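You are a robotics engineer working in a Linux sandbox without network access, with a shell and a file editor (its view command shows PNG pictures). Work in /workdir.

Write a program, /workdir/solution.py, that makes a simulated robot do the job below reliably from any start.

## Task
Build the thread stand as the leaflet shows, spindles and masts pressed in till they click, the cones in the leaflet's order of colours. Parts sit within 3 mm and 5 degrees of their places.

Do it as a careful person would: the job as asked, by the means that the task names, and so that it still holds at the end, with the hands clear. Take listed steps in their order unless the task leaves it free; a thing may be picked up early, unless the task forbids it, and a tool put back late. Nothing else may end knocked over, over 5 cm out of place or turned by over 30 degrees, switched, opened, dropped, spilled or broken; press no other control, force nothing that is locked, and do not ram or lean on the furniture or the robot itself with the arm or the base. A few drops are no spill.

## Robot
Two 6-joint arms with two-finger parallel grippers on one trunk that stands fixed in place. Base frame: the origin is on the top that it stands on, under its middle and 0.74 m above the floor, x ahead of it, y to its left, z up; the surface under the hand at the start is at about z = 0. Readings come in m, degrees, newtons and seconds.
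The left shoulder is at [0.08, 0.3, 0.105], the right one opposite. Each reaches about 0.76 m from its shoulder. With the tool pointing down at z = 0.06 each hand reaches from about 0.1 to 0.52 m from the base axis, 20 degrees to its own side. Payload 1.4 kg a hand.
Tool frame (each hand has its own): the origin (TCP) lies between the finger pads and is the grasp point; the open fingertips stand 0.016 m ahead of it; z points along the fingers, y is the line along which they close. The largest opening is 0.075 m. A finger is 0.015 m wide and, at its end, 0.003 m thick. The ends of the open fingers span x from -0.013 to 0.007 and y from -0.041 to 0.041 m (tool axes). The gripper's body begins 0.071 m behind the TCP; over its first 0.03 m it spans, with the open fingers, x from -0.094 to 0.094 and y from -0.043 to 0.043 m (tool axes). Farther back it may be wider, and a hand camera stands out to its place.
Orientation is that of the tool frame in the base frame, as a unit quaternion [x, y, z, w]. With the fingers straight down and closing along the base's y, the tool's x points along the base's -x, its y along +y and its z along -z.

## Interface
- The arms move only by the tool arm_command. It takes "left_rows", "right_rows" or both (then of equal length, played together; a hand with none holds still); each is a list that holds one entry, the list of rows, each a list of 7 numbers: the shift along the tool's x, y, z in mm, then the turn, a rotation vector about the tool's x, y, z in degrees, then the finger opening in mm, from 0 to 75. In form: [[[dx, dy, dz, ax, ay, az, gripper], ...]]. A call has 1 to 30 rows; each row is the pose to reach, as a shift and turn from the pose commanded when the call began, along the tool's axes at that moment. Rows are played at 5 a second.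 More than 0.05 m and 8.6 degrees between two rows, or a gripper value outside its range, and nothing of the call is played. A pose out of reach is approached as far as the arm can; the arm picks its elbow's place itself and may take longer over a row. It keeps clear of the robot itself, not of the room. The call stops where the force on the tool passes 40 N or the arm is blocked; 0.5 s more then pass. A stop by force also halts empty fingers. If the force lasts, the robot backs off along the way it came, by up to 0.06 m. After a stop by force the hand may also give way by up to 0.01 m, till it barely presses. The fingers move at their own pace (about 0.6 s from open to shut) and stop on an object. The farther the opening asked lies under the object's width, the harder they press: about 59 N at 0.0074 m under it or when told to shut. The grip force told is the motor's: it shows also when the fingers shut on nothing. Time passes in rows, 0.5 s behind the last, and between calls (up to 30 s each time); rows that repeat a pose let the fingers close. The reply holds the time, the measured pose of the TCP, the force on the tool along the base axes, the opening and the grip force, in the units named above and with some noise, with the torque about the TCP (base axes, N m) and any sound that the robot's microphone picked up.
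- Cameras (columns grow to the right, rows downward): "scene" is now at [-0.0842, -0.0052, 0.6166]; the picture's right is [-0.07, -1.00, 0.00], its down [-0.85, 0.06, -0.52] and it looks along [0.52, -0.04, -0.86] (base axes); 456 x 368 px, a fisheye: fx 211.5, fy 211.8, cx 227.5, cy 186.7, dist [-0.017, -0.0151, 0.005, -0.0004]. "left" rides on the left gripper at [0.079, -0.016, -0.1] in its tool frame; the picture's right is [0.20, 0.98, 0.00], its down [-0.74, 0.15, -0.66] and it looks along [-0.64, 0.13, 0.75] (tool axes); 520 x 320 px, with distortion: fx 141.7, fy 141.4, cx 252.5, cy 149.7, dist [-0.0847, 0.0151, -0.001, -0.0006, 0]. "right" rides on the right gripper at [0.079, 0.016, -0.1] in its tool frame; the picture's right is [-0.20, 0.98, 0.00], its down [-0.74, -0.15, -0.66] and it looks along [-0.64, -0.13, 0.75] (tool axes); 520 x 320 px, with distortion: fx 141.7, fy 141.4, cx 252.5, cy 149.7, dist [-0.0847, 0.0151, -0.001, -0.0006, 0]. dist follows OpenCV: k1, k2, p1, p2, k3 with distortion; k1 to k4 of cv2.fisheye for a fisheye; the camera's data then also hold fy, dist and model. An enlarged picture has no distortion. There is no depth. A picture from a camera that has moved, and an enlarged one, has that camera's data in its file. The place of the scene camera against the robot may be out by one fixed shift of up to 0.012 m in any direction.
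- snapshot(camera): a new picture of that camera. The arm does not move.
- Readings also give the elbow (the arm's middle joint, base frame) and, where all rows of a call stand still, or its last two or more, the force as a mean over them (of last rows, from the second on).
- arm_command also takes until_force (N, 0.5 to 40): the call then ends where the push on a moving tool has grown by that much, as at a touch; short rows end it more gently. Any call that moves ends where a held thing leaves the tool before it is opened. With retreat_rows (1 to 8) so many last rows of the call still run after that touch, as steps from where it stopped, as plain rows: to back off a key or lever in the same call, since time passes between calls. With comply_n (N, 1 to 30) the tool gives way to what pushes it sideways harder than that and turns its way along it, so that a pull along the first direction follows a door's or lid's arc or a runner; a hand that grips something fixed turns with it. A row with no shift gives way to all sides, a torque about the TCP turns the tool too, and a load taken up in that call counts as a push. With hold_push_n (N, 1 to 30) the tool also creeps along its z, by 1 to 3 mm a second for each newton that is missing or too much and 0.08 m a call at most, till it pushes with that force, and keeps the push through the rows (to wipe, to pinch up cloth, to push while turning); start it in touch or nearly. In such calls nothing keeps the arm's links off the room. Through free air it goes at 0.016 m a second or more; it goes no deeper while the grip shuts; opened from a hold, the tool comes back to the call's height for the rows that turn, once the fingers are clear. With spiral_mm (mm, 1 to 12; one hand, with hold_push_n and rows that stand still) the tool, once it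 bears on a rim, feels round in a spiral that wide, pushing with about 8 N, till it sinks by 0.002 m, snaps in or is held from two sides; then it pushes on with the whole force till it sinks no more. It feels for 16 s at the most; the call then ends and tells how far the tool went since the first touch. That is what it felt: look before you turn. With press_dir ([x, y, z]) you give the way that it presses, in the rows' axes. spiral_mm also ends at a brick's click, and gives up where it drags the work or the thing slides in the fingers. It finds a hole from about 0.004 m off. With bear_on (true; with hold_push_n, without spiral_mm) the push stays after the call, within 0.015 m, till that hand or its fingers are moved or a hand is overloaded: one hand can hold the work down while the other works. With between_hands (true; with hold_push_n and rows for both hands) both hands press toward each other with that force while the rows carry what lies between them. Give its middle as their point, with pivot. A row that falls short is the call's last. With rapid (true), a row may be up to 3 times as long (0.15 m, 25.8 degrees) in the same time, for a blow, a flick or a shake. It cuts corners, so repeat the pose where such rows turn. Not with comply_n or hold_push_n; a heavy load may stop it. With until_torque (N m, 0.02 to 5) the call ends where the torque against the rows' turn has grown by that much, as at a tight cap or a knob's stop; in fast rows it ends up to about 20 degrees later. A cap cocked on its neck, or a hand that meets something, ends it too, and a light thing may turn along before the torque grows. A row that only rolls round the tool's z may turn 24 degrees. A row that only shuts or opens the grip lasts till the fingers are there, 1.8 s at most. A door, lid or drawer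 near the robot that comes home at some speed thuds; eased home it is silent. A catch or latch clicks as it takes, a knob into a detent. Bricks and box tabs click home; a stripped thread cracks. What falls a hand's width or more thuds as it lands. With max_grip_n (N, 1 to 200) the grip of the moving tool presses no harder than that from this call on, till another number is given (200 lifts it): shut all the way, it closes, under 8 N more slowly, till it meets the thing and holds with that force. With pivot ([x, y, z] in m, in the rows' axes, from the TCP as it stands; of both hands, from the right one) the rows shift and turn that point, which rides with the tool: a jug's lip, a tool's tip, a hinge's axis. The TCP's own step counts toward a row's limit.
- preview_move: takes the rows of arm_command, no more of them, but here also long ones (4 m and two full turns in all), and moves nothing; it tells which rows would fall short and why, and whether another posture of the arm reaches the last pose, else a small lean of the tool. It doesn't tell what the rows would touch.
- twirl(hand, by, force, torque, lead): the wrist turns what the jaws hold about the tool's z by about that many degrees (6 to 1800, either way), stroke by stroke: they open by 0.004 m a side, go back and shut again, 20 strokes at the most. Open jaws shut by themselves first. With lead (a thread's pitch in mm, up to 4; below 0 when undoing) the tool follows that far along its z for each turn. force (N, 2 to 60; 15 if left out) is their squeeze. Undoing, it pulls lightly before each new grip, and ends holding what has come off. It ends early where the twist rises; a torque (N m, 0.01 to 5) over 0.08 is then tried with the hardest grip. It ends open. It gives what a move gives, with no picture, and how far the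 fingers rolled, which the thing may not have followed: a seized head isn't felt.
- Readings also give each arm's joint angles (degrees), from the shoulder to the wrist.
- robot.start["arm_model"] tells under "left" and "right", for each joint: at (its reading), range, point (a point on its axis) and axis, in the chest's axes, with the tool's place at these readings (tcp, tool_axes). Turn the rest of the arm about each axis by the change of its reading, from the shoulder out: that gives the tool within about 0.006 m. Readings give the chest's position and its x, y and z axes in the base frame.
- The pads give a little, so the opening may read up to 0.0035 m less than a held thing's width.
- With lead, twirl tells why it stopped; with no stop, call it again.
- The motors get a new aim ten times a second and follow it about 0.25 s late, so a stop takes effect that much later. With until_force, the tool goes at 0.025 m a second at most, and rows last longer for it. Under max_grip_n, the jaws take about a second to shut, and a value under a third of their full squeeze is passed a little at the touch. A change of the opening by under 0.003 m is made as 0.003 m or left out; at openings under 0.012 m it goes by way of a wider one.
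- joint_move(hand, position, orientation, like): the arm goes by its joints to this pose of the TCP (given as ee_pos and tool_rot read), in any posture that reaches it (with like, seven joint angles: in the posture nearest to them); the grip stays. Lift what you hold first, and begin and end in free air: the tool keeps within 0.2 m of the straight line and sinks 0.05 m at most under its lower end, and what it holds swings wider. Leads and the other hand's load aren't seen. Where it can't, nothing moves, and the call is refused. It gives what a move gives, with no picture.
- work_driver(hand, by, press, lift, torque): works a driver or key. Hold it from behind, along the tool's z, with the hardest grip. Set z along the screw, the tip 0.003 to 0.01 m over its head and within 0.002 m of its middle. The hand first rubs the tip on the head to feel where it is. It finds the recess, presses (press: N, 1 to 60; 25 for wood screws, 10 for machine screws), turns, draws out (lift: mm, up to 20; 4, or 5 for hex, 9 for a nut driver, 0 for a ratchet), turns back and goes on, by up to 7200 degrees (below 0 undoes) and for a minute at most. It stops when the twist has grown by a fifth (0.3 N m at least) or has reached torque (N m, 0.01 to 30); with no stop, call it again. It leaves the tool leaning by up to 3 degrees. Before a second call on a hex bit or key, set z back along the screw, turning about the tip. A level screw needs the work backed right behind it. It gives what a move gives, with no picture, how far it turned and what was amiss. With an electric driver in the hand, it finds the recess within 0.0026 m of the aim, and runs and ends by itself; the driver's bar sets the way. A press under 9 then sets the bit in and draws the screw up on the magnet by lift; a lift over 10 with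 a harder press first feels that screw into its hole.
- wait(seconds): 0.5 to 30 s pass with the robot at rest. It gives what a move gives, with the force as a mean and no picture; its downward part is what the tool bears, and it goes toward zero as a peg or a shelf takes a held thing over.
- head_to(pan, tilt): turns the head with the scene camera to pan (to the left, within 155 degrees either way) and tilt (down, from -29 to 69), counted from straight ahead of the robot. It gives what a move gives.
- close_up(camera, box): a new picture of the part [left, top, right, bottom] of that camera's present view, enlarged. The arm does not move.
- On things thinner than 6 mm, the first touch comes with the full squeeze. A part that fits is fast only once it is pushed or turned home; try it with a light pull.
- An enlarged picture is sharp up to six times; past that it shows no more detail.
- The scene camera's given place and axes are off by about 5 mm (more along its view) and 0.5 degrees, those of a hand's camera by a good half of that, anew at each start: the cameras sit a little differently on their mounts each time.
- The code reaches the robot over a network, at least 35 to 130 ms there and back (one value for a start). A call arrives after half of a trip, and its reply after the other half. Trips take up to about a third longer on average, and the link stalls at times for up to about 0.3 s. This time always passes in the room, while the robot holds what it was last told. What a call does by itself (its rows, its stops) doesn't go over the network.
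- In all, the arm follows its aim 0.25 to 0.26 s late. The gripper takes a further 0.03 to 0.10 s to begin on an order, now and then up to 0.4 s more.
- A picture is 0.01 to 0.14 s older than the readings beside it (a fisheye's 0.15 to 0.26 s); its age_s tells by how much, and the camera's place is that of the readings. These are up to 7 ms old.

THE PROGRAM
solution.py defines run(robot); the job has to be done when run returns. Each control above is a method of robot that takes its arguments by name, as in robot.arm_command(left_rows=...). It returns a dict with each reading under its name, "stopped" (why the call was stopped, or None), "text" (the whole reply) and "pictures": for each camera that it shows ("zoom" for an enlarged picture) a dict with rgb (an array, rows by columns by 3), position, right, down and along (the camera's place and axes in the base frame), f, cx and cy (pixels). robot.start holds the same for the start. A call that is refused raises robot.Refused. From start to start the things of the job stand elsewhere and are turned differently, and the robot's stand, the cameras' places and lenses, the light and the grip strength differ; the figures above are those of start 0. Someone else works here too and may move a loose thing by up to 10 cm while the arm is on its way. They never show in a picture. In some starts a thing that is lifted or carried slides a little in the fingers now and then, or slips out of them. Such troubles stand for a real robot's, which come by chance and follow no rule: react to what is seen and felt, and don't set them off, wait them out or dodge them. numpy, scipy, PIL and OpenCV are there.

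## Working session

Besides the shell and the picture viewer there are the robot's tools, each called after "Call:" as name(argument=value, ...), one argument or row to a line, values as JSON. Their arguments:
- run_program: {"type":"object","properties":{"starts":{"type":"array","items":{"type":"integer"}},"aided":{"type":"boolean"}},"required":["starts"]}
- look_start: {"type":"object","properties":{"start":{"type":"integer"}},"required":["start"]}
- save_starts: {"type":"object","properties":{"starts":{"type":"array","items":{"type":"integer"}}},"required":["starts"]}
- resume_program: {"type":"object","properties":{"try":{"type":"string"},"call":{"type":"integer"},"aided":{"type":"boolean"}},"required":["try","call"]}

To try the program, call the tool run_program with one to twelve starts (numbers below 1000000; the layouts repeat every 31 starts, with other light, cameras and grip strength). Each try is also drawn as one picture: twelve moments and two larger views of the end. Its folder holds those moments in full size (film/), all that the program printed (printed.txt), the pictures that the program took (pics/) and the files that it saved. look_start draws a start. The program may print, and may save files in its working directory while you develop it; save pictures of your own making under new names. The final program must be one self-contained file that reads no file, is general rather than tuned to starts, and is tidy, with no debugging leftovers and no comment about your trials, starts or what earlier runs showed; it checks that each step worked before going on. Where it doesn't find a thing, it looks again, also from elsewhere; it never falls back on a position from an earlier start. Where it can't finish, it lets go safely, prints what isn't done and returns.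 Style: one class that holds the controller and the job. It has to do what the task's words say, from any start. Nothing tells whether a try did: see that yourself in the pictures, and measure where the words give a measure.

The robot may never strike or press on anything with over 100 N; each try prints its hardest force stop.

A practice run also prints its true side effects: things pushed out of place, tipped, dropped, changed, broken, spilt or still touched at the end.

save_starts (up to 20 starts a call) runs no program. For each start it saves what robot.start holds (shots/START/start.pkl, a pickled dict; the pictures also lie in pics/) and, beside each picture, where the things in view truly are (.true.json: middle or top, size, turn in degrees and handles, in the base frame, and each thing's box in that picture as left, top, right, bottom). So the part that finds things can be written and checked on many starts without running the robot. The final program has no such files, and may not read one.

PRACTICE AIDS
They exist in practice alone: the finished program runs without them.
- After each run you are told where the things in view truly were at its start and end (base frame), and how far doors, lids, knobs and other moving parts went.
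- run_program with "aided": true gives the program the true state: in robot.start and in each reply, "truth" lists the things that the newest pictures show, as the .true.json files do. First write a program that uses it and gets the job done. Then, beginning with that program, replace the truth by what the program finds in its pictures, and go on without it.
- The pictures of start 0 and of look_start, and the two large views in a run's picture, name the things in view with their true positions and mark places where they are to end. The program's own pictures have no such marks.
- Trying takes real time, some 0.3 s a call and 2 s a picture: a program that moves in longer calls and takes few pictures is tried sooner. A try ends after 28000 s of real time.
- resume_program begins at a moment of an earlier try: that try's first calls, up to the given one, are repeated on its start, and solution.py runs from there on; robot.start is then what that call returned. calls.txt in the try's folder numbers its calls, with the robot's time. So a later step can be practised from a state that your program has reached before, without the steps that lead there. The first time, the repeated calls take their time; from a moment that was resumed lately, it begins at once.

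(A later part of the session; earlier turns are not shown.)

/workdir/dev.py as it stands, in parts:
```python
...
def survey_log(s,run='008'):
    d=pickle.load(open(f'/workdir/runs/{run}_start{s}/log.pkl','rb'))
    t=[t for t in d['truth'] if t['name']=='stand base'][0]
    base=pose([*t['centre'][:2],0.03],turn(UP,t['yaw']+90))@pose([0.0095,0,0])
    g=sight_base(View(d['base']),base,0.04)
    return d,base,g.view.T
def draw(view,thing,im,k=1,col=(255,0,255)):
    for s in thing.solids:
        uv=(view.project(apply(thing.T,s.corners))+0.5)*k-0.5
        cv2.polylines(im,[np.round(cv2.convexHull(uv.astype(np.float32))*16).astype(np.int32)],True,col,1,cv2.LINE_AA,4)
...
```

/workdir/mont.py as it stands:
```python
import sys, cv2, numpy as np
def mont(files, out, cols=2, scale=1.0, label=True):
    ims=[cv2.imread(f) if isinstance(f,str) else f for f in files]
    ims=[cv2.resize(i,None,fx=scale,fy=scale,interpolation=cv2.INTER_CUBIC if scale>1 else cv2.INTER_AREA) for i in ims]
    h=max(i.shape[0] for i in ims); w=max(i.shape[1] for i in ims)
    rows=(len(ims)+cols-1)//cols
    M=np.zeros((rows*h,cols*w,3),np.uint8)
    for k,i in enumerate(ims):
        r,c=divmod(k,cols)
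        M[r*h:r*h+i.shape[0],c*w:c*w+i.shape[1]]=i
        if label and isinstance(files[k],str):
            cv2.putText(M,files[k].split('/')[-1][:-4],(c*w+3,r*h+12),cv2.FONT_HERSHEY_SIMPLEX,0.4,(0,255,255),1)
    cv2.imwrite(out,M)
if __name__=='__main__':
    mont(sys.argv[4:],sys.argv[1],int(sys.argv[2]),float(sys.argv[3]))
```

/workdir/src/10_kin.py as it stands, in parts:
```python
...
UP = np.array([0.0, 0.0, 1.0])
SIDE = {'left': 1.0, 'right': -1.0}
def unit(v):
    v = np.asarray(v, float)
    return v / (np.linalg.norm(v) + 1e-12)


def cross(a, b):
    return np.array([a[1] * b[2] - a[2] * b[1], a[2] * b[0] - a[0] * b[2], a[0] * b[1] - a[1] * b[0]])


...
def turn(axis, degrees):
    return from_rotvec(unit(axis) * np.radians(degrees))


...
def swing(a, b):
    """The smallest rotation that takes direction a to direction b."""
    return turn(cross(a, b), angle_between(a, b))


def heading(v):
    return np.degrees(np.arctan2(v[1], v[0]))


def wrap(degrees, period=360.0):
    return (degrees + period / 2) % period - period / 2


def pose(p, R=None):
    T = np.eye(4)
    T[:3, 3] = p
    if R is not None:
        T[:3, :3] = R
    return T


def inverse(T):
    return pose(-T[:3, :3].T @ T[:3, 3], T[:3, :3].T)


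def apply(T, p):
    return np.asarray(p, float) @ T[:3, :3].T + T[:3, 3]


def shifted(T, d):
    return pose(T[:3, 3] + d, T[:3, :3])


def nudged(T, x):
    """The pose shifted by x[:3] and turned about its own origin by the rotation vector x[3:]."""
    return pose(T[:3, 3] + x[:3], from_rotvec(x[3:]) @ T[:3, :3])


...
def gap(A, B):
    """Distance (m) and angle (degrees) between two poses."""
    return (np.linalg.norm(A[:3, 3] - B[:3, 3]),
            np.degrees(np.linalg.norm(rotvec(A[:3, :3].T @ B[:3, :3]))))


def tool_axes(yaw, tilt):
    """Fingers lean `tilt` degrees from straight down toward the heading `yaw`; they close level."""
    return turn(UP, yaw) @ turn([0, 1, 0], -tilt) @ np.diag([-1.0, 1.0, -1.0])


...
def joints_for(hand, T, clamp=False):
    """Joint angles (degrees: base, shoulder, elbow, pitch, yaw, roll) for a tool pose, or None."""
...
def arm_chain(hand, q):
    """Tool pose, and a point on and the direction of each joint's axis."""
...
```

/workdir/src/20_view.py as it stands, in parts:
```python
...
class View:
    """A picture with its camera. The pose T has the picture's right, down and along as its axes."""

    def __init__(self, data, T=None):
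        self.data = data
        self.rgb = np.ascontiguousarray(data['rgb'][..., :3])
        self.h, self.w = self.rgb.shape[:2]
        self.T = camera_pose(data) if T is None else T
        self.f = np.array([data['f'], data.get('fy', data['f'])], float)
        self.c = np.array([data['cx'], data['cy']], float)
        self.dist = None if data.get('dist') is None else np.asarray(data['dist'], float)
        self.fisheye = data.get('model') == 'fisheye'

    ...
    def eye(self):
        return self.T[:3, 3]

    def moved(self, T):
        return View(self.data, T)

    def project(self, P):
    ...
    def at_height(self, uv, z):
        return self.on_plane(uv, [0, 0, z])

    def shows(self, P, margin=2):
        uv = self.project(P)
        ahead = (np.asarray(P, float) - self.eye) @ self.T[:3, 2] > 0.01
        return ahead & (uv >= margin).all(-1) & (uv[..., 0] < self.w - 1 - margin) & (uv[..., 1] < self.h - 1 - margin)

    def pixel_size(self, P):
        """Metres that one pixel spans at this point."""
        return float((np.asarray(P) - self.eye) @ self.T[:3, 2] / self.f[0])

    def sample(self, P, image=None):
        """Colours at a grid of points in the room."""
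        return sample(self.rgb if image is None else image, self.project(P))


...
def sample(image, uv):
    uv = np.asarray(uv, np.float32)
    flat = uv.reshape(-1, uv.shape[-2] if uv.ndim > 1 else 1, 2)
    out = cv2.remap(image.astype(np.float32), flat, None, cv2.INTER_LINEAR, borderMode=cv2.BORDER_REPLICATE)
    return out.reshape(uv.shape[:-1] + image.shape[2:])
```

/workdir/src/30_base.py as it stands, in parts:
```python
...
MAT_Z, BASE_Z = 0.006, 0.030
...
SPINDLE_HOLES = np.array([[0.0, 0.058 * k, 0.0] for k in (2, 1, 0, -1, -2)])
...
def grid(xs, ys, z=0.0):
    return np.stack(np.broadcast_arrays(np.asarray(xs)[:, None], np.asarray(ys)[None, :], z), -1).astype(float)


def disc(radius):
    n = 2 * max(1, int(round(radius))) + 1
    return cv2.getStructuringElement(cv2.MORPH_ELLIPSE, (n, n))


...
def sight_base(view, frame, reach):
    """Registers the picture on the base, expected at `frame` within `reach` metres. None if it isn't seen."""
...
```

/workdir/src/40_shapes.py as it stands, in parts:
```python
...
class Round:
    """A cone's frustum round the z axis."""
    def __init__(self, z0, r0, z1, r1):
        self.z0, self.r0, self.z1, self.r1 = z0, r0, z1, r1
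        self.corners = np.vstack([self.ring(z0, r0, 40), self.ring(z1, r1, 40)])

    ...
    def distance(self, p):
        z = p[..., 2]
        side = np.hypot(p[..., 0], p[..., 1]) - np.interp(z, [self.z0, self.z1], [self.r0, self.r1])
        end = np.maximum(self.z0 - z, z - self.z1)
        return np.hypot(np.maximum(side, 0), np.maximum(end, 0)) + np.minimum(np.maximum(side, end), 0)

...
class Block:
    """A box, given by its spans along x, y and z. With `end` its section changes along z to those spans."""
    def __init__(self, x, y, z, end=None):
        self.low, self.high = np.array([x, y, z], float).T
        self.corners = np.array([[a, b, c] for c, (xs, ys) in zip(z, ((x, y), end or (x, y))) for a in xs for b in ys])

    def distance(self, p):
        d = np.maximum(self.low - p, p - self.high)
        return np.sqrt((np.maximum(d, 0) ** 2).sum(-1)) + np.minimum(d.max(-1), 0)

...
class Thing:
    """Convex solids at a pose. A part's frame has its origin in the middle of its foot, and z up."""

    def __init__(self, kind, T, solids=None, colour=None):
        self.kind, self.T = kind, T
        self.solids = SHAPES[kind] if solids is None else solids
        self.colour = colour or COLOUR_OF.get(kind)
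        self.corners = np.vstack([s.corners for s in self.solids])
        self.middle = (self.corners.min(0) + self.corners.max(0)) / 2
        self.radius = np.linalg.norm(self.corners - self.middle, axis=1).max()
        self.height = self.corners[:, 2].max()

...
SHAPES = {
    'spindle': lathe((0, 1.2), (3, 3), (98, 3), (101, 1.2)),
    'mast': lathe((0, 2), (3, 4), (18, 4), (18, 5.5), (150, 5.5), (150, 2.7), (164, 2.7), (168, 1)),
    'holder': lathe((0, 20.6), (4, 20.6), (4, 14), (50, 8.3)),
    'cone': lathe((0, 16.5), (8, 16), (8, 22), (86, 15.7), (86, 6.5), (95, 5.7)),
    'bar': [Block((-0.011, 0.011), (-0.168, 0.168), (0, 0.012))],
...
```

View /workdir/view/a.png

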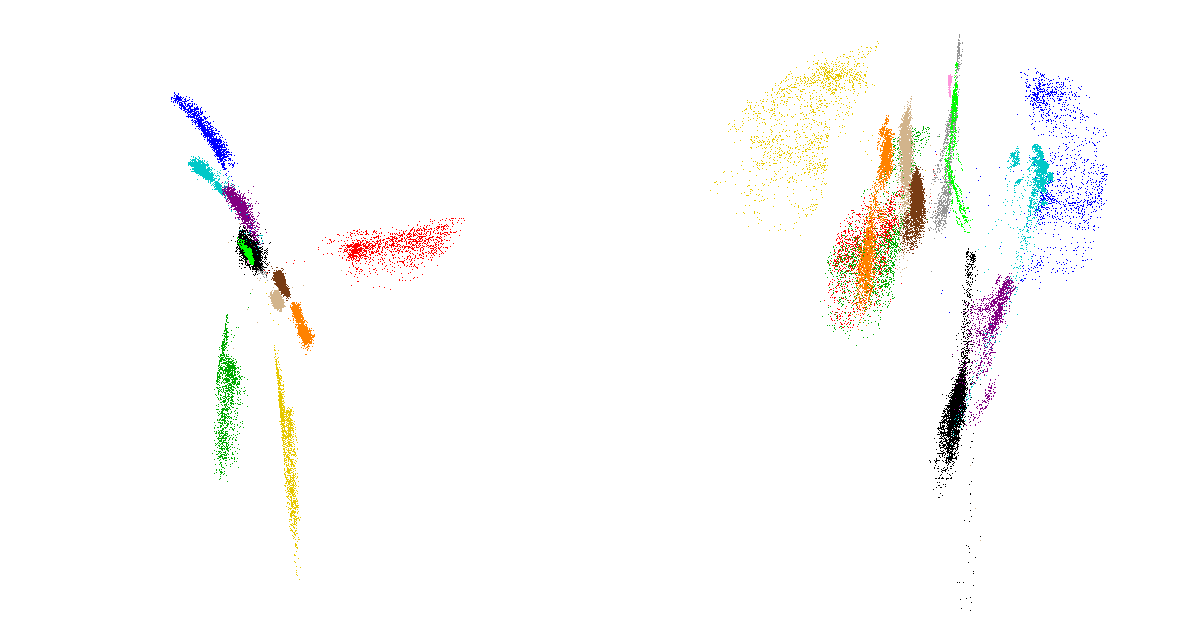

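```bash
cd /workdir && python3 - <<'EOF'
s=open('src/20_view.py').read()
s=s.replace('''    def __init__(self, data, T=None):
        self.data = data
''','''    def __init__(self, data, T=None, white=None):
        self.data, self.white = data, white
        self.cover, self.maps = [], {}
''').replace("return View(self.data, T)","return View(self.data, T, self.white)")
open('src/20_view.py','w').write(s)
s=open('src/40_shapes.py').read()
s=s.replace('''    def __init__(self, kind, T, solids=None, colour=None):
        self.kind, self.T = kind, T
''','''    def __init__(self, kind, T, solids=None, colour=None):
        self.kind, self.T = kind, T
        self.match, self.seen = 0.0, 0.0
''')
s+='''

def hand_solids(hand, width):
    """The gripper in its tool frame: two fingers of three pieces each, then the body and the camera."""
    solids = []
    for s in (1, -1):
        def section(back, thickness):
            return (-back, 0.005), tuple(sorted([s * width / 2, s * (width / 2 + thickness)]))
        solids += [Block(*section(0.049, 0.010), (-0.02, 0.016), section(0.010, 0.003)),
                   Block(*section(0.090, 0.028), (-0.05, -0.02), section(0.049, 0.010)),
                   Block(*section(0.090, 0.028), (-0.071, -0.05))]
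    lens = -0.017 * SIDE[hand]
    return solids + [Block((-0.094, 0.008), (-0.048, 0.048), (-0.092, -0.071)),
                     Block((-0.076, -0.012), (-0.032, 0.032), (-0.19, -0.092)),
                     Block((-0.015, 0.075), (-0.007 + min(lens, 0), 0.007 + max(lens, 0)), (-0.125, -0.102)),
                     Block((0.069, 0.103), (lens - 0.015, lens + 0.015), (-0.122, -0.088))]


def link(a, b, radius):
    """A rod from point a to point b."""
    length = np.linalg.norm(b - a)
    return Thing('robot', pose(a, swing(UP, b - a)), [Round(-radius / 2, radius, length + radius / 2, radius)])


def arm_links(hand, q):
    points = arm_chain(hand, q)[1]
    return [link(points[0] * [1, 1, 0], points[0], 0.06), link(points[1], points[2], 0.06),
            link(points[2], points[3], 0.06), link(points[3], points[4], 0.045)]


HEAD_POST = [Thing('robot', np.eye(4), [Round(0, 0.058, 0.05, 0.05)]), link(np.zeros(3), np.array([-0.1, 0, 0.4]), 0.033)]
'''
open('src/40_shapes.py','w').write(s)
EOF
cat > src/50_fit.py <<'EOF'


# ---------------------------------------------------------------- fitting solids to pictures

THREADS = ('red', 'yellow', 'blue', 'white', 'green')


def above(x, limit, width):
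    return np.clip(0.5 + (x - limit) / (2 * width), 0, 1)


def likeness(view, colour):
    """For each pixel, how well it agrees with a colour (0 to 1)."""
    if colour not in view.maps:
        n = np.log((cv2.GaussianBlur(view.rgb.astype(np.float32), (0, 0), 1.0) + 3) / (np.float32(view.white) + 3))
        a, b, light = n[..., 0] - n[..., 1], n[..., 2] - n[..., 1], n.max(-1)
        tests = {'red': [(a + b, 0.25, 0.1), (a, 0.3, 0.08)],
                 'yellow': [(-a - b, 0.22, 0.08), (a, 0.04, 0.05), (-b, 0.38, 0.08)],
                 'green': [(-a, -0.02, 0.05), (-b, 0.2, 0.08)],
                 'blue': [(a + b, 0.27, 0.06), (b, 0.3, 0.08)],
                 'navy': [(-a - b, -0.33, 0.05), (b - a, 0.22, 0.08)],
                 'white': [(a - b, -0.2, 0.05), (b - a, -0.15, 0.05), (-abs(a + b), -0.15, 0.05), (light, -1.0, 0.1)],
                 'black': [(a - b, -0.22, 0.06), (b - a, -0.17, 0.06), (-abs(a + b), -0.2, 0.06), (-light, 0.85, 0.2)],
                 'wood': [(a, 0.195, 0.025), (-b, 0.2, 0.04), (b, -0.55, 0.05)]}
        view.maps[colour] = np.min([above(*test) for test in tests[colour]], axis=0).astype(np.float32)
    return view.maps[colour]


def silhouette(view, things, grow=0.0):
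    mask = np.zeros((view.h, view.w), np.uint8)
    for thing in things:
        for solid in thing.solids:
            p = apply(inverse(view.T) @ thing.T, solid.corners)
            if p[:, 2].max() > 0.02:
                uv = p[:, :2] / np.maximum(p[:, 2:], 0.01) * view.f + view.c
                hull = cv2.convexHull(np.round(uv * 4).astype(np.int32))
                cv2.fillConvexPoly(mask, hull, 1, shift=2)
    return cv2.dilate(mask, disc(grow)) if grow else mask


def hidden(view, thing, others):
    """The pixels where the robot or other things may stand before this one."""
    toward = (view.eye - thing.centre) * [1, 1, 0]
    before = [o for o in others if o.kind in SHAPES and o.kind not in ('base', 'rack')
              and (o.centre - thing.centre) @ toward > 0.005 * np.linalg.norm(toward)]
    return silhouette(view, view.cover + before, 0.0012 / max(view.pixel_size(thing.centre), 1e-4))


def painted(thing):
    """The solids that have the thing's colour: a cone's card tube has not."""
    return thing.solids[1:2] if thing.kind == 'cone' else thing.solids


def contour(view, thing, count):
    """Points on the thing's outline in the picture: places in the room, pixels, outward normals."""
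    starts, ends, normals = [], [], []
    for solid in painted(thing):
        P = apply(thing.T, solid.corners)
        uv = view.project(P)
        ring = cv2.convexHull(uv.astype(np.float32), returnPoints=False).ravel()
        side = uv[np.roll(ring, -1)] - uv[ring]
        starts.append(P[ring])
        ends.append(P[np.roll(ring, -1)])
        normals.append(np.c_[side[:, 1], -side[:, 0]])
    starts, ends, normals = np.vstack(starts), np.vstack(ends), np.vstack(normals)
    lengths = np.linalg.norm(normals, axis=1) + 1e-9
    share = np.r_[0, np.cumsum(np.linalg.norm(ends - starts, axis=1) * 0 + lengths)]
    at = np.interp((np.arange(count) + 0.5) / count * share[-1], share, np.arange(len(share)))
    k = np.minimum(at.astype(int), len(lengths) - 1)
    P, normals = starts[k] + (at - k)[:, None] * (ends[k] - starts[k]), normals[k] / lengths[k, None]
    uv = view.project(P)
    outer = sample(silhouette(view, [thing]), (uv + 2.2 * normals)[None])[0] < 0.3
    return P[outer], uv[outer], normals[outer]


def evidence(view, thing, uv, normals, step, half, mask):
    """For each outline point and each step along its normal, how much it looks like the thing's edge."""
    offsets = np.arange(-half - 5, half + 6) * step
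    along = np.array([-2, -1, 0, 1, 2])[:, None, None, None] * np.c_[-normals[:, 1], normals[:, 0]][:, None]
    width = max(1.0, 0.0007 / view.pixel_size(thing.centre))
    at = uv[:, None] + offsets[:, None] * normals[:, None] + along * width
    image = cv2.GaussianBlur(view.rgb.astype(np.float32), (0, 0), max(0.6, 0.6 * step))
    rgb = sample(image, at).mean(0)
    change = np.linalg.norm(np.gradient(rgb, axis=1), axis=-1) / min(step, 1.0)
    level = ndimage.uniform_filter1d(rgb.mean(-1), 7, axis=1) + 25
    table = change / (ndimage.maximum_filter1d(change, 7, axis=1) + 0.035 * level)
    if thing.colour != 'steel':
        own = ndimage.uniform_filter1d(sample(likeness(view, thing.colour), at).mean(0), 5, axis=1)
        inside, outside = np.roll(own, 3, axis=1), np.roll(own, -3, axis=1)
        table = 0.55 * table * inside * (1 - 0.6 * outside) + 0.55 * (inside - outside)
    blind = (sample(mask, at[2]) > 0.2) | (at[2] < 1).any(-1) | (at[2] > [view.w - 2, view.h - 2]).any(-1)
    blind = ndimage.maximum_filter1d(blind, 3, axis=1)
    return table[:, 5:-5], ~blind[:, 5:-5]


def motions(shift, turns, axes=np.eye(3), about=None, centre=None):
    """Rows of small motions: shifts (m) along and turns (degrees) round the axes, for `fit`."""
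    rows = np.zeros((6, 6))
    rows[:3, :3], rows[3:, 3:] = (axes * shift).T, (axes * np.radians(turns)).T
    if about is not None:
        rows[3:, :3] = np.cross(rows[3:, 3:], centre - about)
    return rows[abs(rows).sum(1) > 0]


def fit(thing, views, spread, others=(), levels=3):
    """The thing where its outline lies best in the views. `spread` holds the motions of its middle that are
    likely, one deviation each. The result's `match` tells how well it fits, `seen` how much of it shows."""
    random = np.random.default_rng(0)
    masks = [hidden(view, thing, others) for view in views]
    middle = thing.T @ pose(thing.middle)
    x, half = np.zeros(len(spread)), 36

    def moved(x):
        return thing.at(nudged(middle, x @ spread) @ pose(-thing.middle))

    for width in (1.0, 0.3, 0.1)[:levels]:
        now, tables, slopes, shown, weights = moved(x), [], [], [], []
        for view, mask in zip(views, masks):
            P, uv, normals = contour(view, now, 150)
            moves = spread[:, None, :3] + np.cross(spread[:, None, 3:], P - now.centre)
            slope = ((view.project(P + 0.05 * moves) - uv) * normals).sum(-1) / 0.05
            step = max(0.5, 3 * width * np.linalg.norm(slope, axis=0).max(initial=0) / half)
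            table, visible = evidence(view, now, uv, normals, step, half, mask)
            if visible[:, half].sum() < 6:
                continue
            sector = (np.arctan2(normals[:, 1], normals[:, 0]) / np.pi * 5 + 5).astype(int)
            weight = np.bincount(sector)[sector] ** -0.4
            tables.append(np.where(visible, table, 0.25 if thing.colour == 'steel' else 0.3))
            slopes.append(slope / step)
            shown.append(visible)
            weights.append(weight / weight.sum())
        if not tables:
            return now
        table, slope, weight = np.vstack(tables), np.hstack(slopes), np.concatenate(weights)
        table[:, [0, -1]] = 0
        rows = np.arange(len(table)) * table.shape[1]
        pool = np.zeros((1, len(x)))
        for size in 1.3 * width * 0.55 ** np.arange(8):
            steps = random.normal(size=(900, len(x))) * size * (random.random((900, len(x))) < 0.7)
            pool = np.vstack([pool, pool[random.integers(len(pool), size=900)] + steps])
            at = np.clip(pool @ slope + half, 0, 2 * half - 1e-3)
            cell, flat = at.astype(int), table.ravel()
            values = flat[rows + cell] * (cell + 1 - at) + flat[rows + cell + 1] * (at - cell)
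            order = np.argsort(((x + pool) ** 2).sum(1) / 2 - 60 * values @ weight)
            pool = pool[order[:24]]
        visible = np.vstack(shown)[np.arange(len(table)), np.round(at[order[0]]).astype(int)] * weight
        x = x + pool[0]
    now = moved(x)
    now.match, now.seen = values[order[0]] @ visible / (visible.sum() + 0.05), visible.sum() / len(views)
    return now
EOF
sed -i 's/np.linalg.norm(ends - starts, axis=1) \* 0 + lengths/lengths/' src/50_fit.py
cat > t14.py <<'EOF'
from dev import *
import time
N={'cone holder':('holder',0.025),'machine cone':('cone',0.0475),'mast':('mast',0.084),'spindle':('spindle',0.0505)}
rng=np.random.default_rng(1)
for s in [0,2,11,14]:
    d,base,C=survey_log(s); vb=View(d['base'],C)
    white=np.median(vb.sample(apply(base,grid(np.linspace(-0.03,0.04,8),np.linspace(-0.15,0.15,20)))).reshape(-1,3),0)
    views=[View(d[k],C,white) for k in d if k.startswith('tile') or k=='rack']
    things=[]; k=0
    for t in d['truth']:
        if t['name'] in N:
            col=None
            if t['name']=='machine cone': col=THREADS[k]; k+=1
            if t['tilt']<30: things.append(Thing(N[t['name']][0],pose(np.array(t['centre'])-[0,0,N[t['name']][1]]),colour=col))
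    for th in things:
        v=max(views,key=lambda v:min(*v.project(th.centre),*(456-v.project(th.centre))))
        t0=time.time(); e=np.r_[rng.normal(size=2)*0.005,0]
        f=fit(th.at(shifted(th.T,e)),[v],motions([0.006,0.006,0],[1,1,0]),things)
        print(s,th.kind,th.colour,(e[:2]*1000).round(1),((f.centre-th.centre)[:2]*1000).round(1),'lean %.1f match %.2f seen %.2f t %.2f'%(f.lean,f.match,f.seen,time.time()-t0))
EOF
python3 t14.py
```

```text
0 holder black [1.7 4.1] [ 0.7 -0.1] lean 0.1 match 0.63 seen 1.00 t 0.04
0 cone red [ 1.7 -6.5] [0.5 0.3] lean 0.7 match 0.69 seen 1.00 t 0.05
0 holder black [4.5 2.2] [ 1.2 -1.1] lean 0.3 match 0.63 seen 1.00 t 0.03
0 cone yellow [-2.7  2.9] [-0.  -0.6] lean 0.7 match 0.69 seen 1.00 t 0.05
0 holder black [1.8 1.5] [ 2.6 -0.1] lean 0.3 match 0.40 seen 1.00 t 0.04
0 cone blue [0.1 2.7] [0.7 0.4] lean 0.8 match 0.59 seen 1.00 t 0.05
0 holder black [-3.7 -0.8] [-0.6 -1.1] lean 0.3 match 0.60 seen 1.00 t 0.03
0 cone white [-2.4  3. ] [1.  0.7] lean 0.6 match 0.57 seen 1.00 t 0.05
0 holder black [ 0.2 -1.5] [-0.5 -0.3] lean 0.3 match 0.54 seen 1.00 t 0.04
0 cone green [-3.9 -1.3] [ 0.1 -0.1] lean 0.7 match 0.60 seen 1.00 t 0.05
0 spindle steel [ 0.  -1.4] [-1.1  0.9] lean 0.3 match 0.65 seen 1.00 t 0.04
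0 spindle steel [6.5 5. ] [-2.4  1.6] lean 2.9 match 0.64 seen 1.00 t 0.03
0 spindle steel [-13.6  -9.4] [-10.9   7. ] lean 1.2 match 0.38 seen 1.00 t 0.03
0 mast steel [-0.9 -2.1] [-7.4 -4.9] lean 0.3 match 0.41 seen 1.00 t 0.03
2 holder black [1.1 1.1] [ 1.9 -0.9] lean 0.3 match 0.71 seen 1.00 t 0.04
2 cone red [10.6 -5.6] [ 2.7 -1.4] lean 0.1 match 0.63 seen 0.32 t 0.05
2 holder black [-1.9 10.2] [ 1.9 -0.9] lean 0.5 match 0.72 seen 1.00 t 0.03
2 cone yellow [3.2 3.3] [2.5 0.9] lean 0.3 match 0.73 seen 1.00 t 0.05
2 holder black [-2.6 -8.2] [ 1.3 -1.1] lean 0.4 match 0.67 seen 1.00 t 0.03
2 cone blue [0.8 0.5] [1.3 0.7] lean 0.9 match 0.75 seen 1.00 t 0.05
2 holder black [-6.1 -3.4] [ 1.3 -1.1] lean 0.1 match 0.71 seen 1.00 t 0.03
2 cone white [-0.4 -4.7] [1.5 0.5] lean 0.5 match 0.56 seen 1.00 t 0.05
2 holder black [-0.5  0.5] [-0.8 -0.6] lean 0.2 match 0.61 seen 0.93 t 0.04
2 cone green [ 0.2 -2.5] [ 2.5 -0. ] lean 0.8 match 0.64 seen 1.00 t 0.05
2 spindle steel [3.  4.5] [-2.6  2.3] lean 1.1 match 0.66 seen 1.00 t 0.03
2 spindle steel [ 1.6 -4.1] [-1.6  2.1] lean 1.2 match 0.65 seen 1.00 t 0.03
2 spindle steel [ 3.7 -2.5] [ 8.8 -7.7] lean 1.0 match 0.68 seen 1.00 t 0.04
2 mast steel [ 4.4 -5.4] [14.5  3.8] lean 0.3 match 0.44 seen 0.72 t 0.03
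11 holder black [ 4.6 -0.1] [-0.6  1.3] lean 0.6 match 0.68 seen 1.00 t 0.04
11 cone red [-6.2 -1.6] [-2.2  0.6] lean 1.0 match 0.63 seen 0.86 t 0.05
11 holder black [0.3 1.4] [-0.   0.6] lean 0.3 match 0.71 seen 1.00 t 0.03
11 cone yellow [-4.9 -5.5] [-2.3 -0.2] lean 0.2 match 0.65 seen 1.00 t 0.05
11 holder black [ 1.  -2.3] [0.7 1.3] lean 0.7 match 0.65 seen 1.00 t 0.04
11 holder black [1.2 3.8] [1.5 1.6] lean 0.4 match 0.64 seen 1.00 t 0.03
11 cone blue [-8.2  1.3] [-10.1   3.5] lean 0.0 match 0.00 seen 0.77 t 0.05
11 holder black [ 6.1 -1.5] [3.2 1.5] lean 0.3 match 0.59 seen 0.28 t 0.04
11 cone white [-4.1  3.8] [-6.   7.3] lean 0.5 match 0.04 seen 1.00 t 0.05
11 spindle steel [1.3 4.5] [-1.4  0.7] lean 0.7 match 0.53 seen 1.00 t 0.03
11 spindle steel [-1.7 -7.4] [-3.1  2.5] lean 0.6 match 0.54 seen 1.00 t 0.03
11 spindle steel [-0.6 -2.2] [1.9 0.9] lean 0.5 match 0.55 seen 1.00 t 0.03
11 mast steel [3.9 1. ] [4.7 0.2] lean 1.6 match 0.52 seen 1.00 t 0.03
11 mast steel [-8.2 -6. ] [-4.1  2.6] lean 0.2 match 0.51 seen 1.00 t 0.03
14 holder black [4.4 3.4] [-1.4  1.8] lean 0.3 match 0.51 seen 0.14 t 0.04
14 cone red [-3.2 -0. ] [-0.7  1.3] lean 1.0 match 0.68 seen 1.00 t 0.05
14 holder black [2.2 2.3] [-2.7 -0.5] lean 0.4 match 0.74 seen 1.00 t 0.04
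14 holder black [4.4 1.3] [-0.4  0.6] lean 0.2 match 0.75 seen 1.00 t 0.03
14 cone blue [-0.5 -1.3] [-2.4 -0.7] lean 0.8 match 0.68 seen 1.00 t 0.05
14 holder black [  5.3 -11.3] [ 4.2 -0.6] lean 0.4 match 0.55 seen 0.30 t 0.04
14 cone white [-0.7  0.2] [-1.6 -0.2] lean 0.7 match 0.66 seen 1.00 t 0.05
14 holder black [-7.1  1.7] [2.1 0.2] lean 0.1 match 0.65 seen 0.93 t 0.04
14 spindle steel [-3.3  4.3] [-4.8  0.1] lean 0.5 match 0.23 seen 1.00 t 0.03
14 spindle steel [-0.6  3.3] [-3.5  3.8] lean 0.9 match 0.63 seen 1.00 t 0.03
14 spindle steel [6.1 1.9] [ 1.9 -0.7] lean 0.8 match 0.68 seen 1.00 t 0.03
14 spindle steel [-4.4 -7.6] [-7.4  7.1] lean 0.4 match 0.56 seen 1.00 t 0.03
```

```bash
cd /workdir && cat > src/55_find.py <<'EOF'


# ---------------------------------------------------------------- finding things

# The workplace, in the frame of the base as it is found: the mat, the leaflet behind it, and the room that
# the neighbours' work takes beside it.
MAT = Block((-0.17, 0.385), (-0.35, 0.365), (-BASE_Z, MAT_Z - BASE_Z))
OWN_AREA = Block((-0.34, 0.385), (-0.385, 0.57), (-BASE_Z, -BASE_Z))
LEAFLET = Block((-0.003, 0), (-0.216, 0.216), (0, 0.305))
LEAFLET_PLACE = pose([0.173, 0, MAT_Z - BASE_Z], turn([0, 1, 0], 33))
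NEIGHBOURS = [(pose([0.06, -0.396, -BASE_Z], turn([0, 1, 0], 33)), Block((0, 0.1), (-0.5, 0), (0, 0.31))),
              (np.eye(4), Block((-0.22, 0.3), (-0.9, -0.4), (-BASE_Z, 0.04))),
              (np.eye(4), Block((-0.4, 0), (0.61, 1.1), (-BASE_Z, 0.1))),
              (np.eye(4), Block((0, 0.4), (0.61, 1.1), (-BASE_Z, 0.26)))]
RACK_SOCKETS = [(kind, np.array([0.042 * k, 0, 0.014])) for k, kind in zip(range(-3, 4), ['spindle'] * 5 + ['mast'] * 2)]
LYING = {'cone': 94.6, 'holder': 105.0, 'spindle': 90.0, 'mast': 90.0}


def base_guesses(view):
    """Poses at which a pale face of the base's size may lie, the likeliest first."""
    step, xs, ys = 0.004, np.arange(0.0, 0.8, 0.004), np.arange(-0.7, 0.7, 0.004)
    light = np.log(view.sample(grid(xs, ys, BASE_Z))[..., 2] + 20)
    near = grid(*[np.arange(-0.22, 0.221, step)] * 2, BASE_Z - 0.01)
    guesses = []
    for yaw in range(-40, 41, 8):
        gaps = SHAPES['base'][0].distance(apply(inverse(pose([0, 0, BASE_Z], turn(UP, yaw))), near))
        inside, around = gaps < -0.002, (gaps > 0.004) & (gaps < 0.03)
        score = cv2.filter2D(light, -1, np.float32(inside / inside.sum() - around / around.sum()))
        for i, j in np.argwhere((score == ndimage.maximum_filter(score, 25)) & (score > 0.05)):
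            guesses.append((score[i, j], pose([xs[i], ys[j], BASE_Z], turn(UP, yaw))))
    chosen = []
    for _, T in sorted(guesses, key=lambda g: -g[0]):
        if all(gap(T, other)[0] > 0.04 for other in chosen):
            chosen.append(T)
    return chosen[:4]


def level_frame(T):
    """The nearest pose at which the base lies flat on the mat."""
    return pose([*T[:2, 3], BASE_Z], turn(UP, heading(T[:3, 0])))


def white_of(view, frame):
    """The colour in which this camera shows the base's top."""
    P = apply(frame, grid(np.linspace(-0.058, 0.04, 15), np.linspace(-0.16, 0.16, 33)))
    rgb = view.sample(P)[view.shows(P)]
    light = rgb[:, 2]
    low, high = np.percentile(light, [60, 90])
    return np.median(rgb[(light >= low) & (light <= high)], axis=0)


def patches(view, colour, size, area, known):
    """Points in the room at which patches of a colour show, the strongest first."""
    ground = view.at_height(np.stack(np.meshgrid(np.arange(view.w), np.arange(view.h)), -1), 0.02)
    ahead = (ground - view.eye) @ view.T[:3, 2] > 0
    own = likeness(view, colour) * (ahead & (area.distance(ground) < 0.025))
    own = own * (1 - silhouette(view, view.cover + known, 2))
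    pixels = size / view.pixel_size(view.at_height(view.c * 0 + [view.w / 2, view.h / 2], 0.02))
    strength = cv2.GaussianBlur(own.astype(np.float32), (0, 0), float(np.clip(pixels, 1, 20)))
    peaks = np.argwhere((strength == ndimage.maximum_filter(strength, int(np.clip(3 * pixels, 3, 60)))) & (strength > 0.15))
    return [ground[i, j] for i, j in sorted(peaks, key=lambda p: -strength[p[0], p[1]])]


def resting_turns(kind, yaw):
    if kind in LYING:
        return [np.eye(3)] + [turn(UP, yaw + k) @ turn([0, 1, 0], LYING[kind]) for k in range(0, 360, 45)]
    if kind == 'bar':
        return [turn(UP, yaw + 90) @ turn([0, 1, 0], roll) for roll in (0, 90)]
    return [turn(UP, wrap(yaw, 180))]


def resting_spread(thing, shift):
    """How a thing at rest may lie otherwise than thought."""
    if thing.kind == 'bar':
        along = thing.T[:3, 1]
        return motions([shift, shift, 0.006], [4, 3, 2], np.array([unit(cross(along, UP)), along, UP]).T)
    if thing.kind == 'rack':
        return motions([shift, shift, 0], [0, 0, 2])
    if thing.lean > 45:
        return motions([shift, shift, 0.002], [1.5, 1.5, 1500 * shift])
    return motions([shift, shift, 0.001], [3, 3, 0] if thing.kind == 'holder' else [1, 1, 0])


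def coverage(view, thing, others):
    """The share of the thing's visible outline area that has its colour, and that area in pixels."""
    body = silhouette(view, [Thing(thing.kind, thing.T, painted(thing))]) > hidden(view, thing, others)
    return (likeness(view, thing.colour)[body].mean() if body.any() else 0.0), body.sum()


def identify(part, view, point, others, floor):
    """The part at rest where it best explains the patch of its colour near `point`; None if it doesn't."""
    alike = [o for o in others if o.colour == part.colour or o.kind == 'base' and part.colour in ('white', 'navy')]
    own = (likeness(view, part.colour) > 0.5) & (silhouette(view, view.cover + alike, 2) == 0)
    own = cv2.morphologyEx(own.astype(np.uint8), cv2.MORPH_OPEN, disc(0.0015 / view.pixel_size(point)))
    ground = view.at_height(np.argwhere(own)[:, ::-1], point[2])
    for reach in (1.2, 1.2, 1.1, 1.1, 1.1, 1.1):
        near = ground[np.linalg.norm(ground - point, axis=1) < reach * part.radius]
        if len(near) < 20:
            return None
        point = near.mean(0)
    yaw = heading(np.linalg.eigh(np.cov(near[:, :2].T))[1][:, -1])
    best = (0, None)
    for R in resting_turns(part.kind, yaw):
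        height = floor(point) - ((part.corners - part.middle) @ R.T)[:, 2].min() + (0.006 if part.kind == 'bar' else 0)
        centre = view.at_height(view.project(point), height)
        guess = part.at(pose(centre - R @ part.middle, R))
        found = fit(guess, [view], resting_spread(guess, 0.009), others, 2)
        share, area = coverage(view, found, others)
        score = found.match * (share - 0.4) * area ** 0.5 * (1.15 if found.lean < 45 else 1)
        if score > best[0] and share > 0.6 and found.match > 0.33 and found.seen > 0.15:
            best = (score, found)
    return best[1]


def eyelets_up(bar, view):
    """The bar's pose with z toward the face that shows white eyelets, if one does."""
    ring = np.vstack([Round.ring(0.012, 0.0042, 12) + hole for hole in SPINDLE_HOLES])
    for flip in (0, 180):
        T = bar.T @ pose(bar.middle, turn([0, 1, 0], flip)) @ pose(-bar.middle)
        if unit(view.eye - bar.centre) @ T[:3, 2] > 0.1:
            blue = view.sample(apply(T, ring)[None], likeness(view, 'navy')).mean()
            return T if blue < 0.6 else bar.T @ pose(bar.middle, turn([0, 1, 0], 180 - flip)) @ pose(-bar.middle)
    return bar.T
EOF
cat > t15.py <<'EOF'
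from dev import *
import time,sys
ims=[]
for s in [int(a) for a in sys.argv[1:]]:
    d,base0,C=survey_log(s); sc=View(d['scene']); t0=time.time()
    gs=base_guesses(sc); g=sight_base(View(d['base']),gs[0],0.04)
    print(s,'base guess',len(gs),gap(gs[0],base0),g is not None)
    base=base0; white=white_of(View(d['base'],C),base)
    cover=list(HEAD_POST)
    for h in SIDE:
        T=pose([0.17,0.58*SIDE[h],0.36],tool_axes(68*SIDE[h],70)); cover+=arm_links(h,joints_for(h,T))
    views=[View(d[k],C,white) for k in d if k.startswith('tile') or k in('rack','base')]; allv=View(d['all'],C,white)
    for v in views+[allv]: v.cover=cover
    known=[Thing('base',base),Thing('leaflet',base@LEAFLET_PLACE,[LEAFLET]),Thing('keep',base@NEIGHBOURS[0][0],[NEIGHBOURS[0][1]])]
    mat=Thing('mat',base,[MAT]); area=Thing('area',base,[OWN_AREA])
    floor=lambda p: MAT_Z if mat.distance(p*[1,1,0])<0.001 else 0.0
    for kind,col,n in [('rack',None,1),('bar',None,1)]+[('cone',c,1) for c in THREADS]+[('holder',None,5)]:
        part=Thing(kind,np.eye(4),colour=col); got=0; tried=0
        for p in patches(allv,part.colour,0.008,area,known[:3]):
            v=max(views,key=lambda v:min(*v.project(p),*(456-v.project(p))))
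            if kind=='bar': v=allv
            if kind=='rack': v=View(d['rack'],C,white); v.cover=cover
            f=identify(part,v,p,known,floor); tried+=1
            if f is None: continue
            known.append(f); got+=1
            e=min((np.linalg.norm(np.array(t['centre'])-f.centre),t['tilt']) for t in d['truth'])
            if kind=='rack': print('   rack',apply(inverse(base),f.centre),heading(f.T[:3,0])-heading(base[:3,0]),round(f.match,2))
            elif e[0]>0.004 or abs(e[1]-f.lean)>6 or f.match<0.5: print('  ',kind,part.colour,'err %.1f lean %.0f/%.0f match %.2f seen %.2f'%(e[0]*1000,f.lean,e[1],f.match,f.seen),f.centre)
            if got==n: break
        if got<n or tried>n: print('   got',kind,col,got,'tried',tried)
    im=cv2.resize(allv.rgb,None,fx=2,fy=2,interpolation=cv2.INTER_CUBIC)
    for t in known+cover+[mat]: draw(allv,t,im,2)
    ims.append(im[130:750,:,::-1].copy()); print('   t %.1f'%(time.time()-t0))
mont(ims[:2],'view/a.png',2,1)
EOF
python3 t15.py 0 11 1 2 3 4 6 8 12 14 16 18
```

```text
0 base guess 4 (np.float64(0.017327723451163866), np.float64(0.0)) True
   rack [ 0.0004 -0.2507 -0.008 ] 0.04611813539697194 0.56
   bar navy err 31.5 lean 1/90 match 0.49 seen 1.00 [ 0.2954 -0.0375  0.0207]
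   got bar None 1 tried 3
   holder black err 3.5 lean 7/10 match 0.48 seen 1.00 [ 0.1792 -0.2074  0.0253]
   holder black err 133.0 lean 1/10 match 0.34 seen 0.62 [ 0.0446 -0.2199  0.025 ]
   holder black err 178.8 lean 105/0 match 0.36 seen 0.37 [0.0345 0.2234 0.0147]
   got holder None 5 tried 6
   t 3.2
11 base guess 4 (np.float64(0.00850153155847008), np.float64(2.999999999996763)) True
   rack [-0.0231 -0.2498 -0.008 ] -0.019366650746539982 0.49
   got cone blue 0 tried 0
   holder black err 183.9 lean 105/4 match 0.41 seen 0.41 [0.0333 0.2204 0.0147]
   got holder None 5 tried 6
   t 2.9
1 base guess 4 (np.float64(0.010259142264341993), np.float64(0.0)) True
   rack [ 0.0013 -0.2489 -0.008 ] -0.19304173064572097 0.55
   bar navy err 7.3 lean 90/0 match 0.74 seen 1.00 [ 0.2511 -0.1024  0.0201]
   holder black err 4.7 lean 7/13 match 0.51 seen 1.00 [ 0.181  -0.0552  0.0254]
   holder black err 212.1 lean 1/13 match 0.34 seen 0.60 [ 0.0462 -0.2211  0.0251]
   holder black err 85.4 lean 105/0 match 0.34 seen 0.52 [ 0.2803 -0.4256  0.0206]
   t 3.1
2 base guess 4 (np.float64(0.01929378138157505), np.float64(0.0)) True
   rack [ 0.0271 -0.2493 -0.008 ] -0.05846725361749145 0.37
   bar navy err 7.3 lean 86/5 match 0.78 seen 1.00 [ 0.2028 -0.0769  0.0242]
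   t 3.2
3 base guess 4 (np.float64(0.014705441169853232), np.float64(0.0)) True
   rack [ 0.0016 -0.2495 -0.008 ] 0.02228489288101272 0.56
   bar navy err 7.5 lean 90/0 match 0.72 seen 1.00 [ 0.2679 -0.1001  0.0195]
   cone green err 0.6 lean 0/0 match 0.44 seen 1.00 [0.3409 0.1937 0.0535]
   holder black err 4.7 lean 8/11 match 0.54 seen 1.00 [0.1764 0.0029 0.0249]
   holder black err 252.2 lean 105/0 match 0.37 seen 0.39 [ 0.034  -0.2223  0.0145]
   got holder None 5 tried 6
   t 3.7
4 base guess 4 (np.float64(0.00602079728939654), np.float64(0.0)) True
   rack [ 0.0014 -0.249  -0.008 ] -0.09539110036348834 0.54
   bar navy err 46.7 lean 90/0 match 0.56 seen 0.81 [ 0.1735 -0.125   0.0181]
   holder black err 152.1 lean 105/0 match 0.36 seen 0.40 [ 0.0343 -0.2222  0.0147]
   got holder None 5 tried 6
   t 3.6
6 base guess 4 (np.float64(0.012816005617976854), np.float64(0.0)) True
   got rack None 0 tried 15
   bar navy err 3.0 lean 87/6 match 0.72 seen 0.93 [ 0.1852 -0.1193  0.0145]
   cone yellow err 15.8 lean 94/95 match 0.52 seen 0.59 [0.2534 0.3457 0.019 ]
   holder black err 181.5 lean 105/6 match 0.36 seen 0.40 [ 0.0342 -0.2221  0.0147]
   holder black err 0.9 lean 2/0 match 0.48 seen 0.84 [0.4829 0.2121 0.0308]
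   got holder None 5 tried 7
   t 4.1
8 base guess 4 (np.float64(0.015132593537147179), np.float64(0.9999999999984421)) True
   rack [ 0.0294 -0.2496 -0.008 ] -0.08233954361991136 0.35
   bar navy err 7.0 lean 90/0 match 0.75 seen 1.00 [ 0.2369 -0.1045  0.0203]
   holder black err 6.5 lean 4/15 match 0.46 seen 0.77 [ 0.1753 -0.2426  0.0252]
   holder black err 138.2 lean 105/15 match 0.39 seen 0.41 [ 0.0342 -0.2211  0.0146]
   t 2.9
12 base guess 4 (np.float64(0.012500000000000433), np.float64(0.0)) True
   got rack None 0 tried 9
   bar navy err 6.0 lean 86/10 match 0.76 seen 1.00 [ 0.1838 -0.0988  0.0169]
   holder black err 194.1 lean 105/10 match 0.33 seen 0.57 [ 0.041  -0.2291  0.0145]
   got holder None 5 tried 6
   t 3.6
14 base guess 4 (np.float64(0.016509415935818388), np.float64(1.9999999999979419)) True
   rack [ 0.0339 -0.2497 -0.008 ] 0.002863907383773956 0.33
   bar navy err 3.0 lean 90/0 match 0.77 seen 0.87 [ 0.226  -0.1223  0.024 ]
   holder black err 203.9 lean 1/0 match 0.36 seen 0.59 [ 0.0452 -0.2217  0.0251]
   t 2.9
16 base guess 4 (np.float64(0.01217774405111336), np.float64(0.9999999999984421)) True
   rack [ 0.0012 -0.2497 -0.008 ] 0.07071653788420584 0.52
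   bar navy err 5.3 lean 90/0 match 0.74 seen 1.00 [ 0.2347 -0.1127  0.0216]
   holder black err 223.5 lean 105/0 match 0.40 seen 0.40 [ 0.0336 -0.2192  0.0148]
   t 2.8
18 base guess 4 (np.float64(0.01732772345116307), np.float64(0.0)) True
   rack [ 0.0012 -0.2483 -0.008 ] -0.07845966843765287 0.51
   bar navy err 7.6 lean 0/0 match 0.74 seen 1.00 [ 0.2497 -0.1004  0.018 ]
   holder black err 220.7 lean 105/0 match 0.34 seen 0.46 [0.289  0.4341 0.0142]
   t 2.7
```

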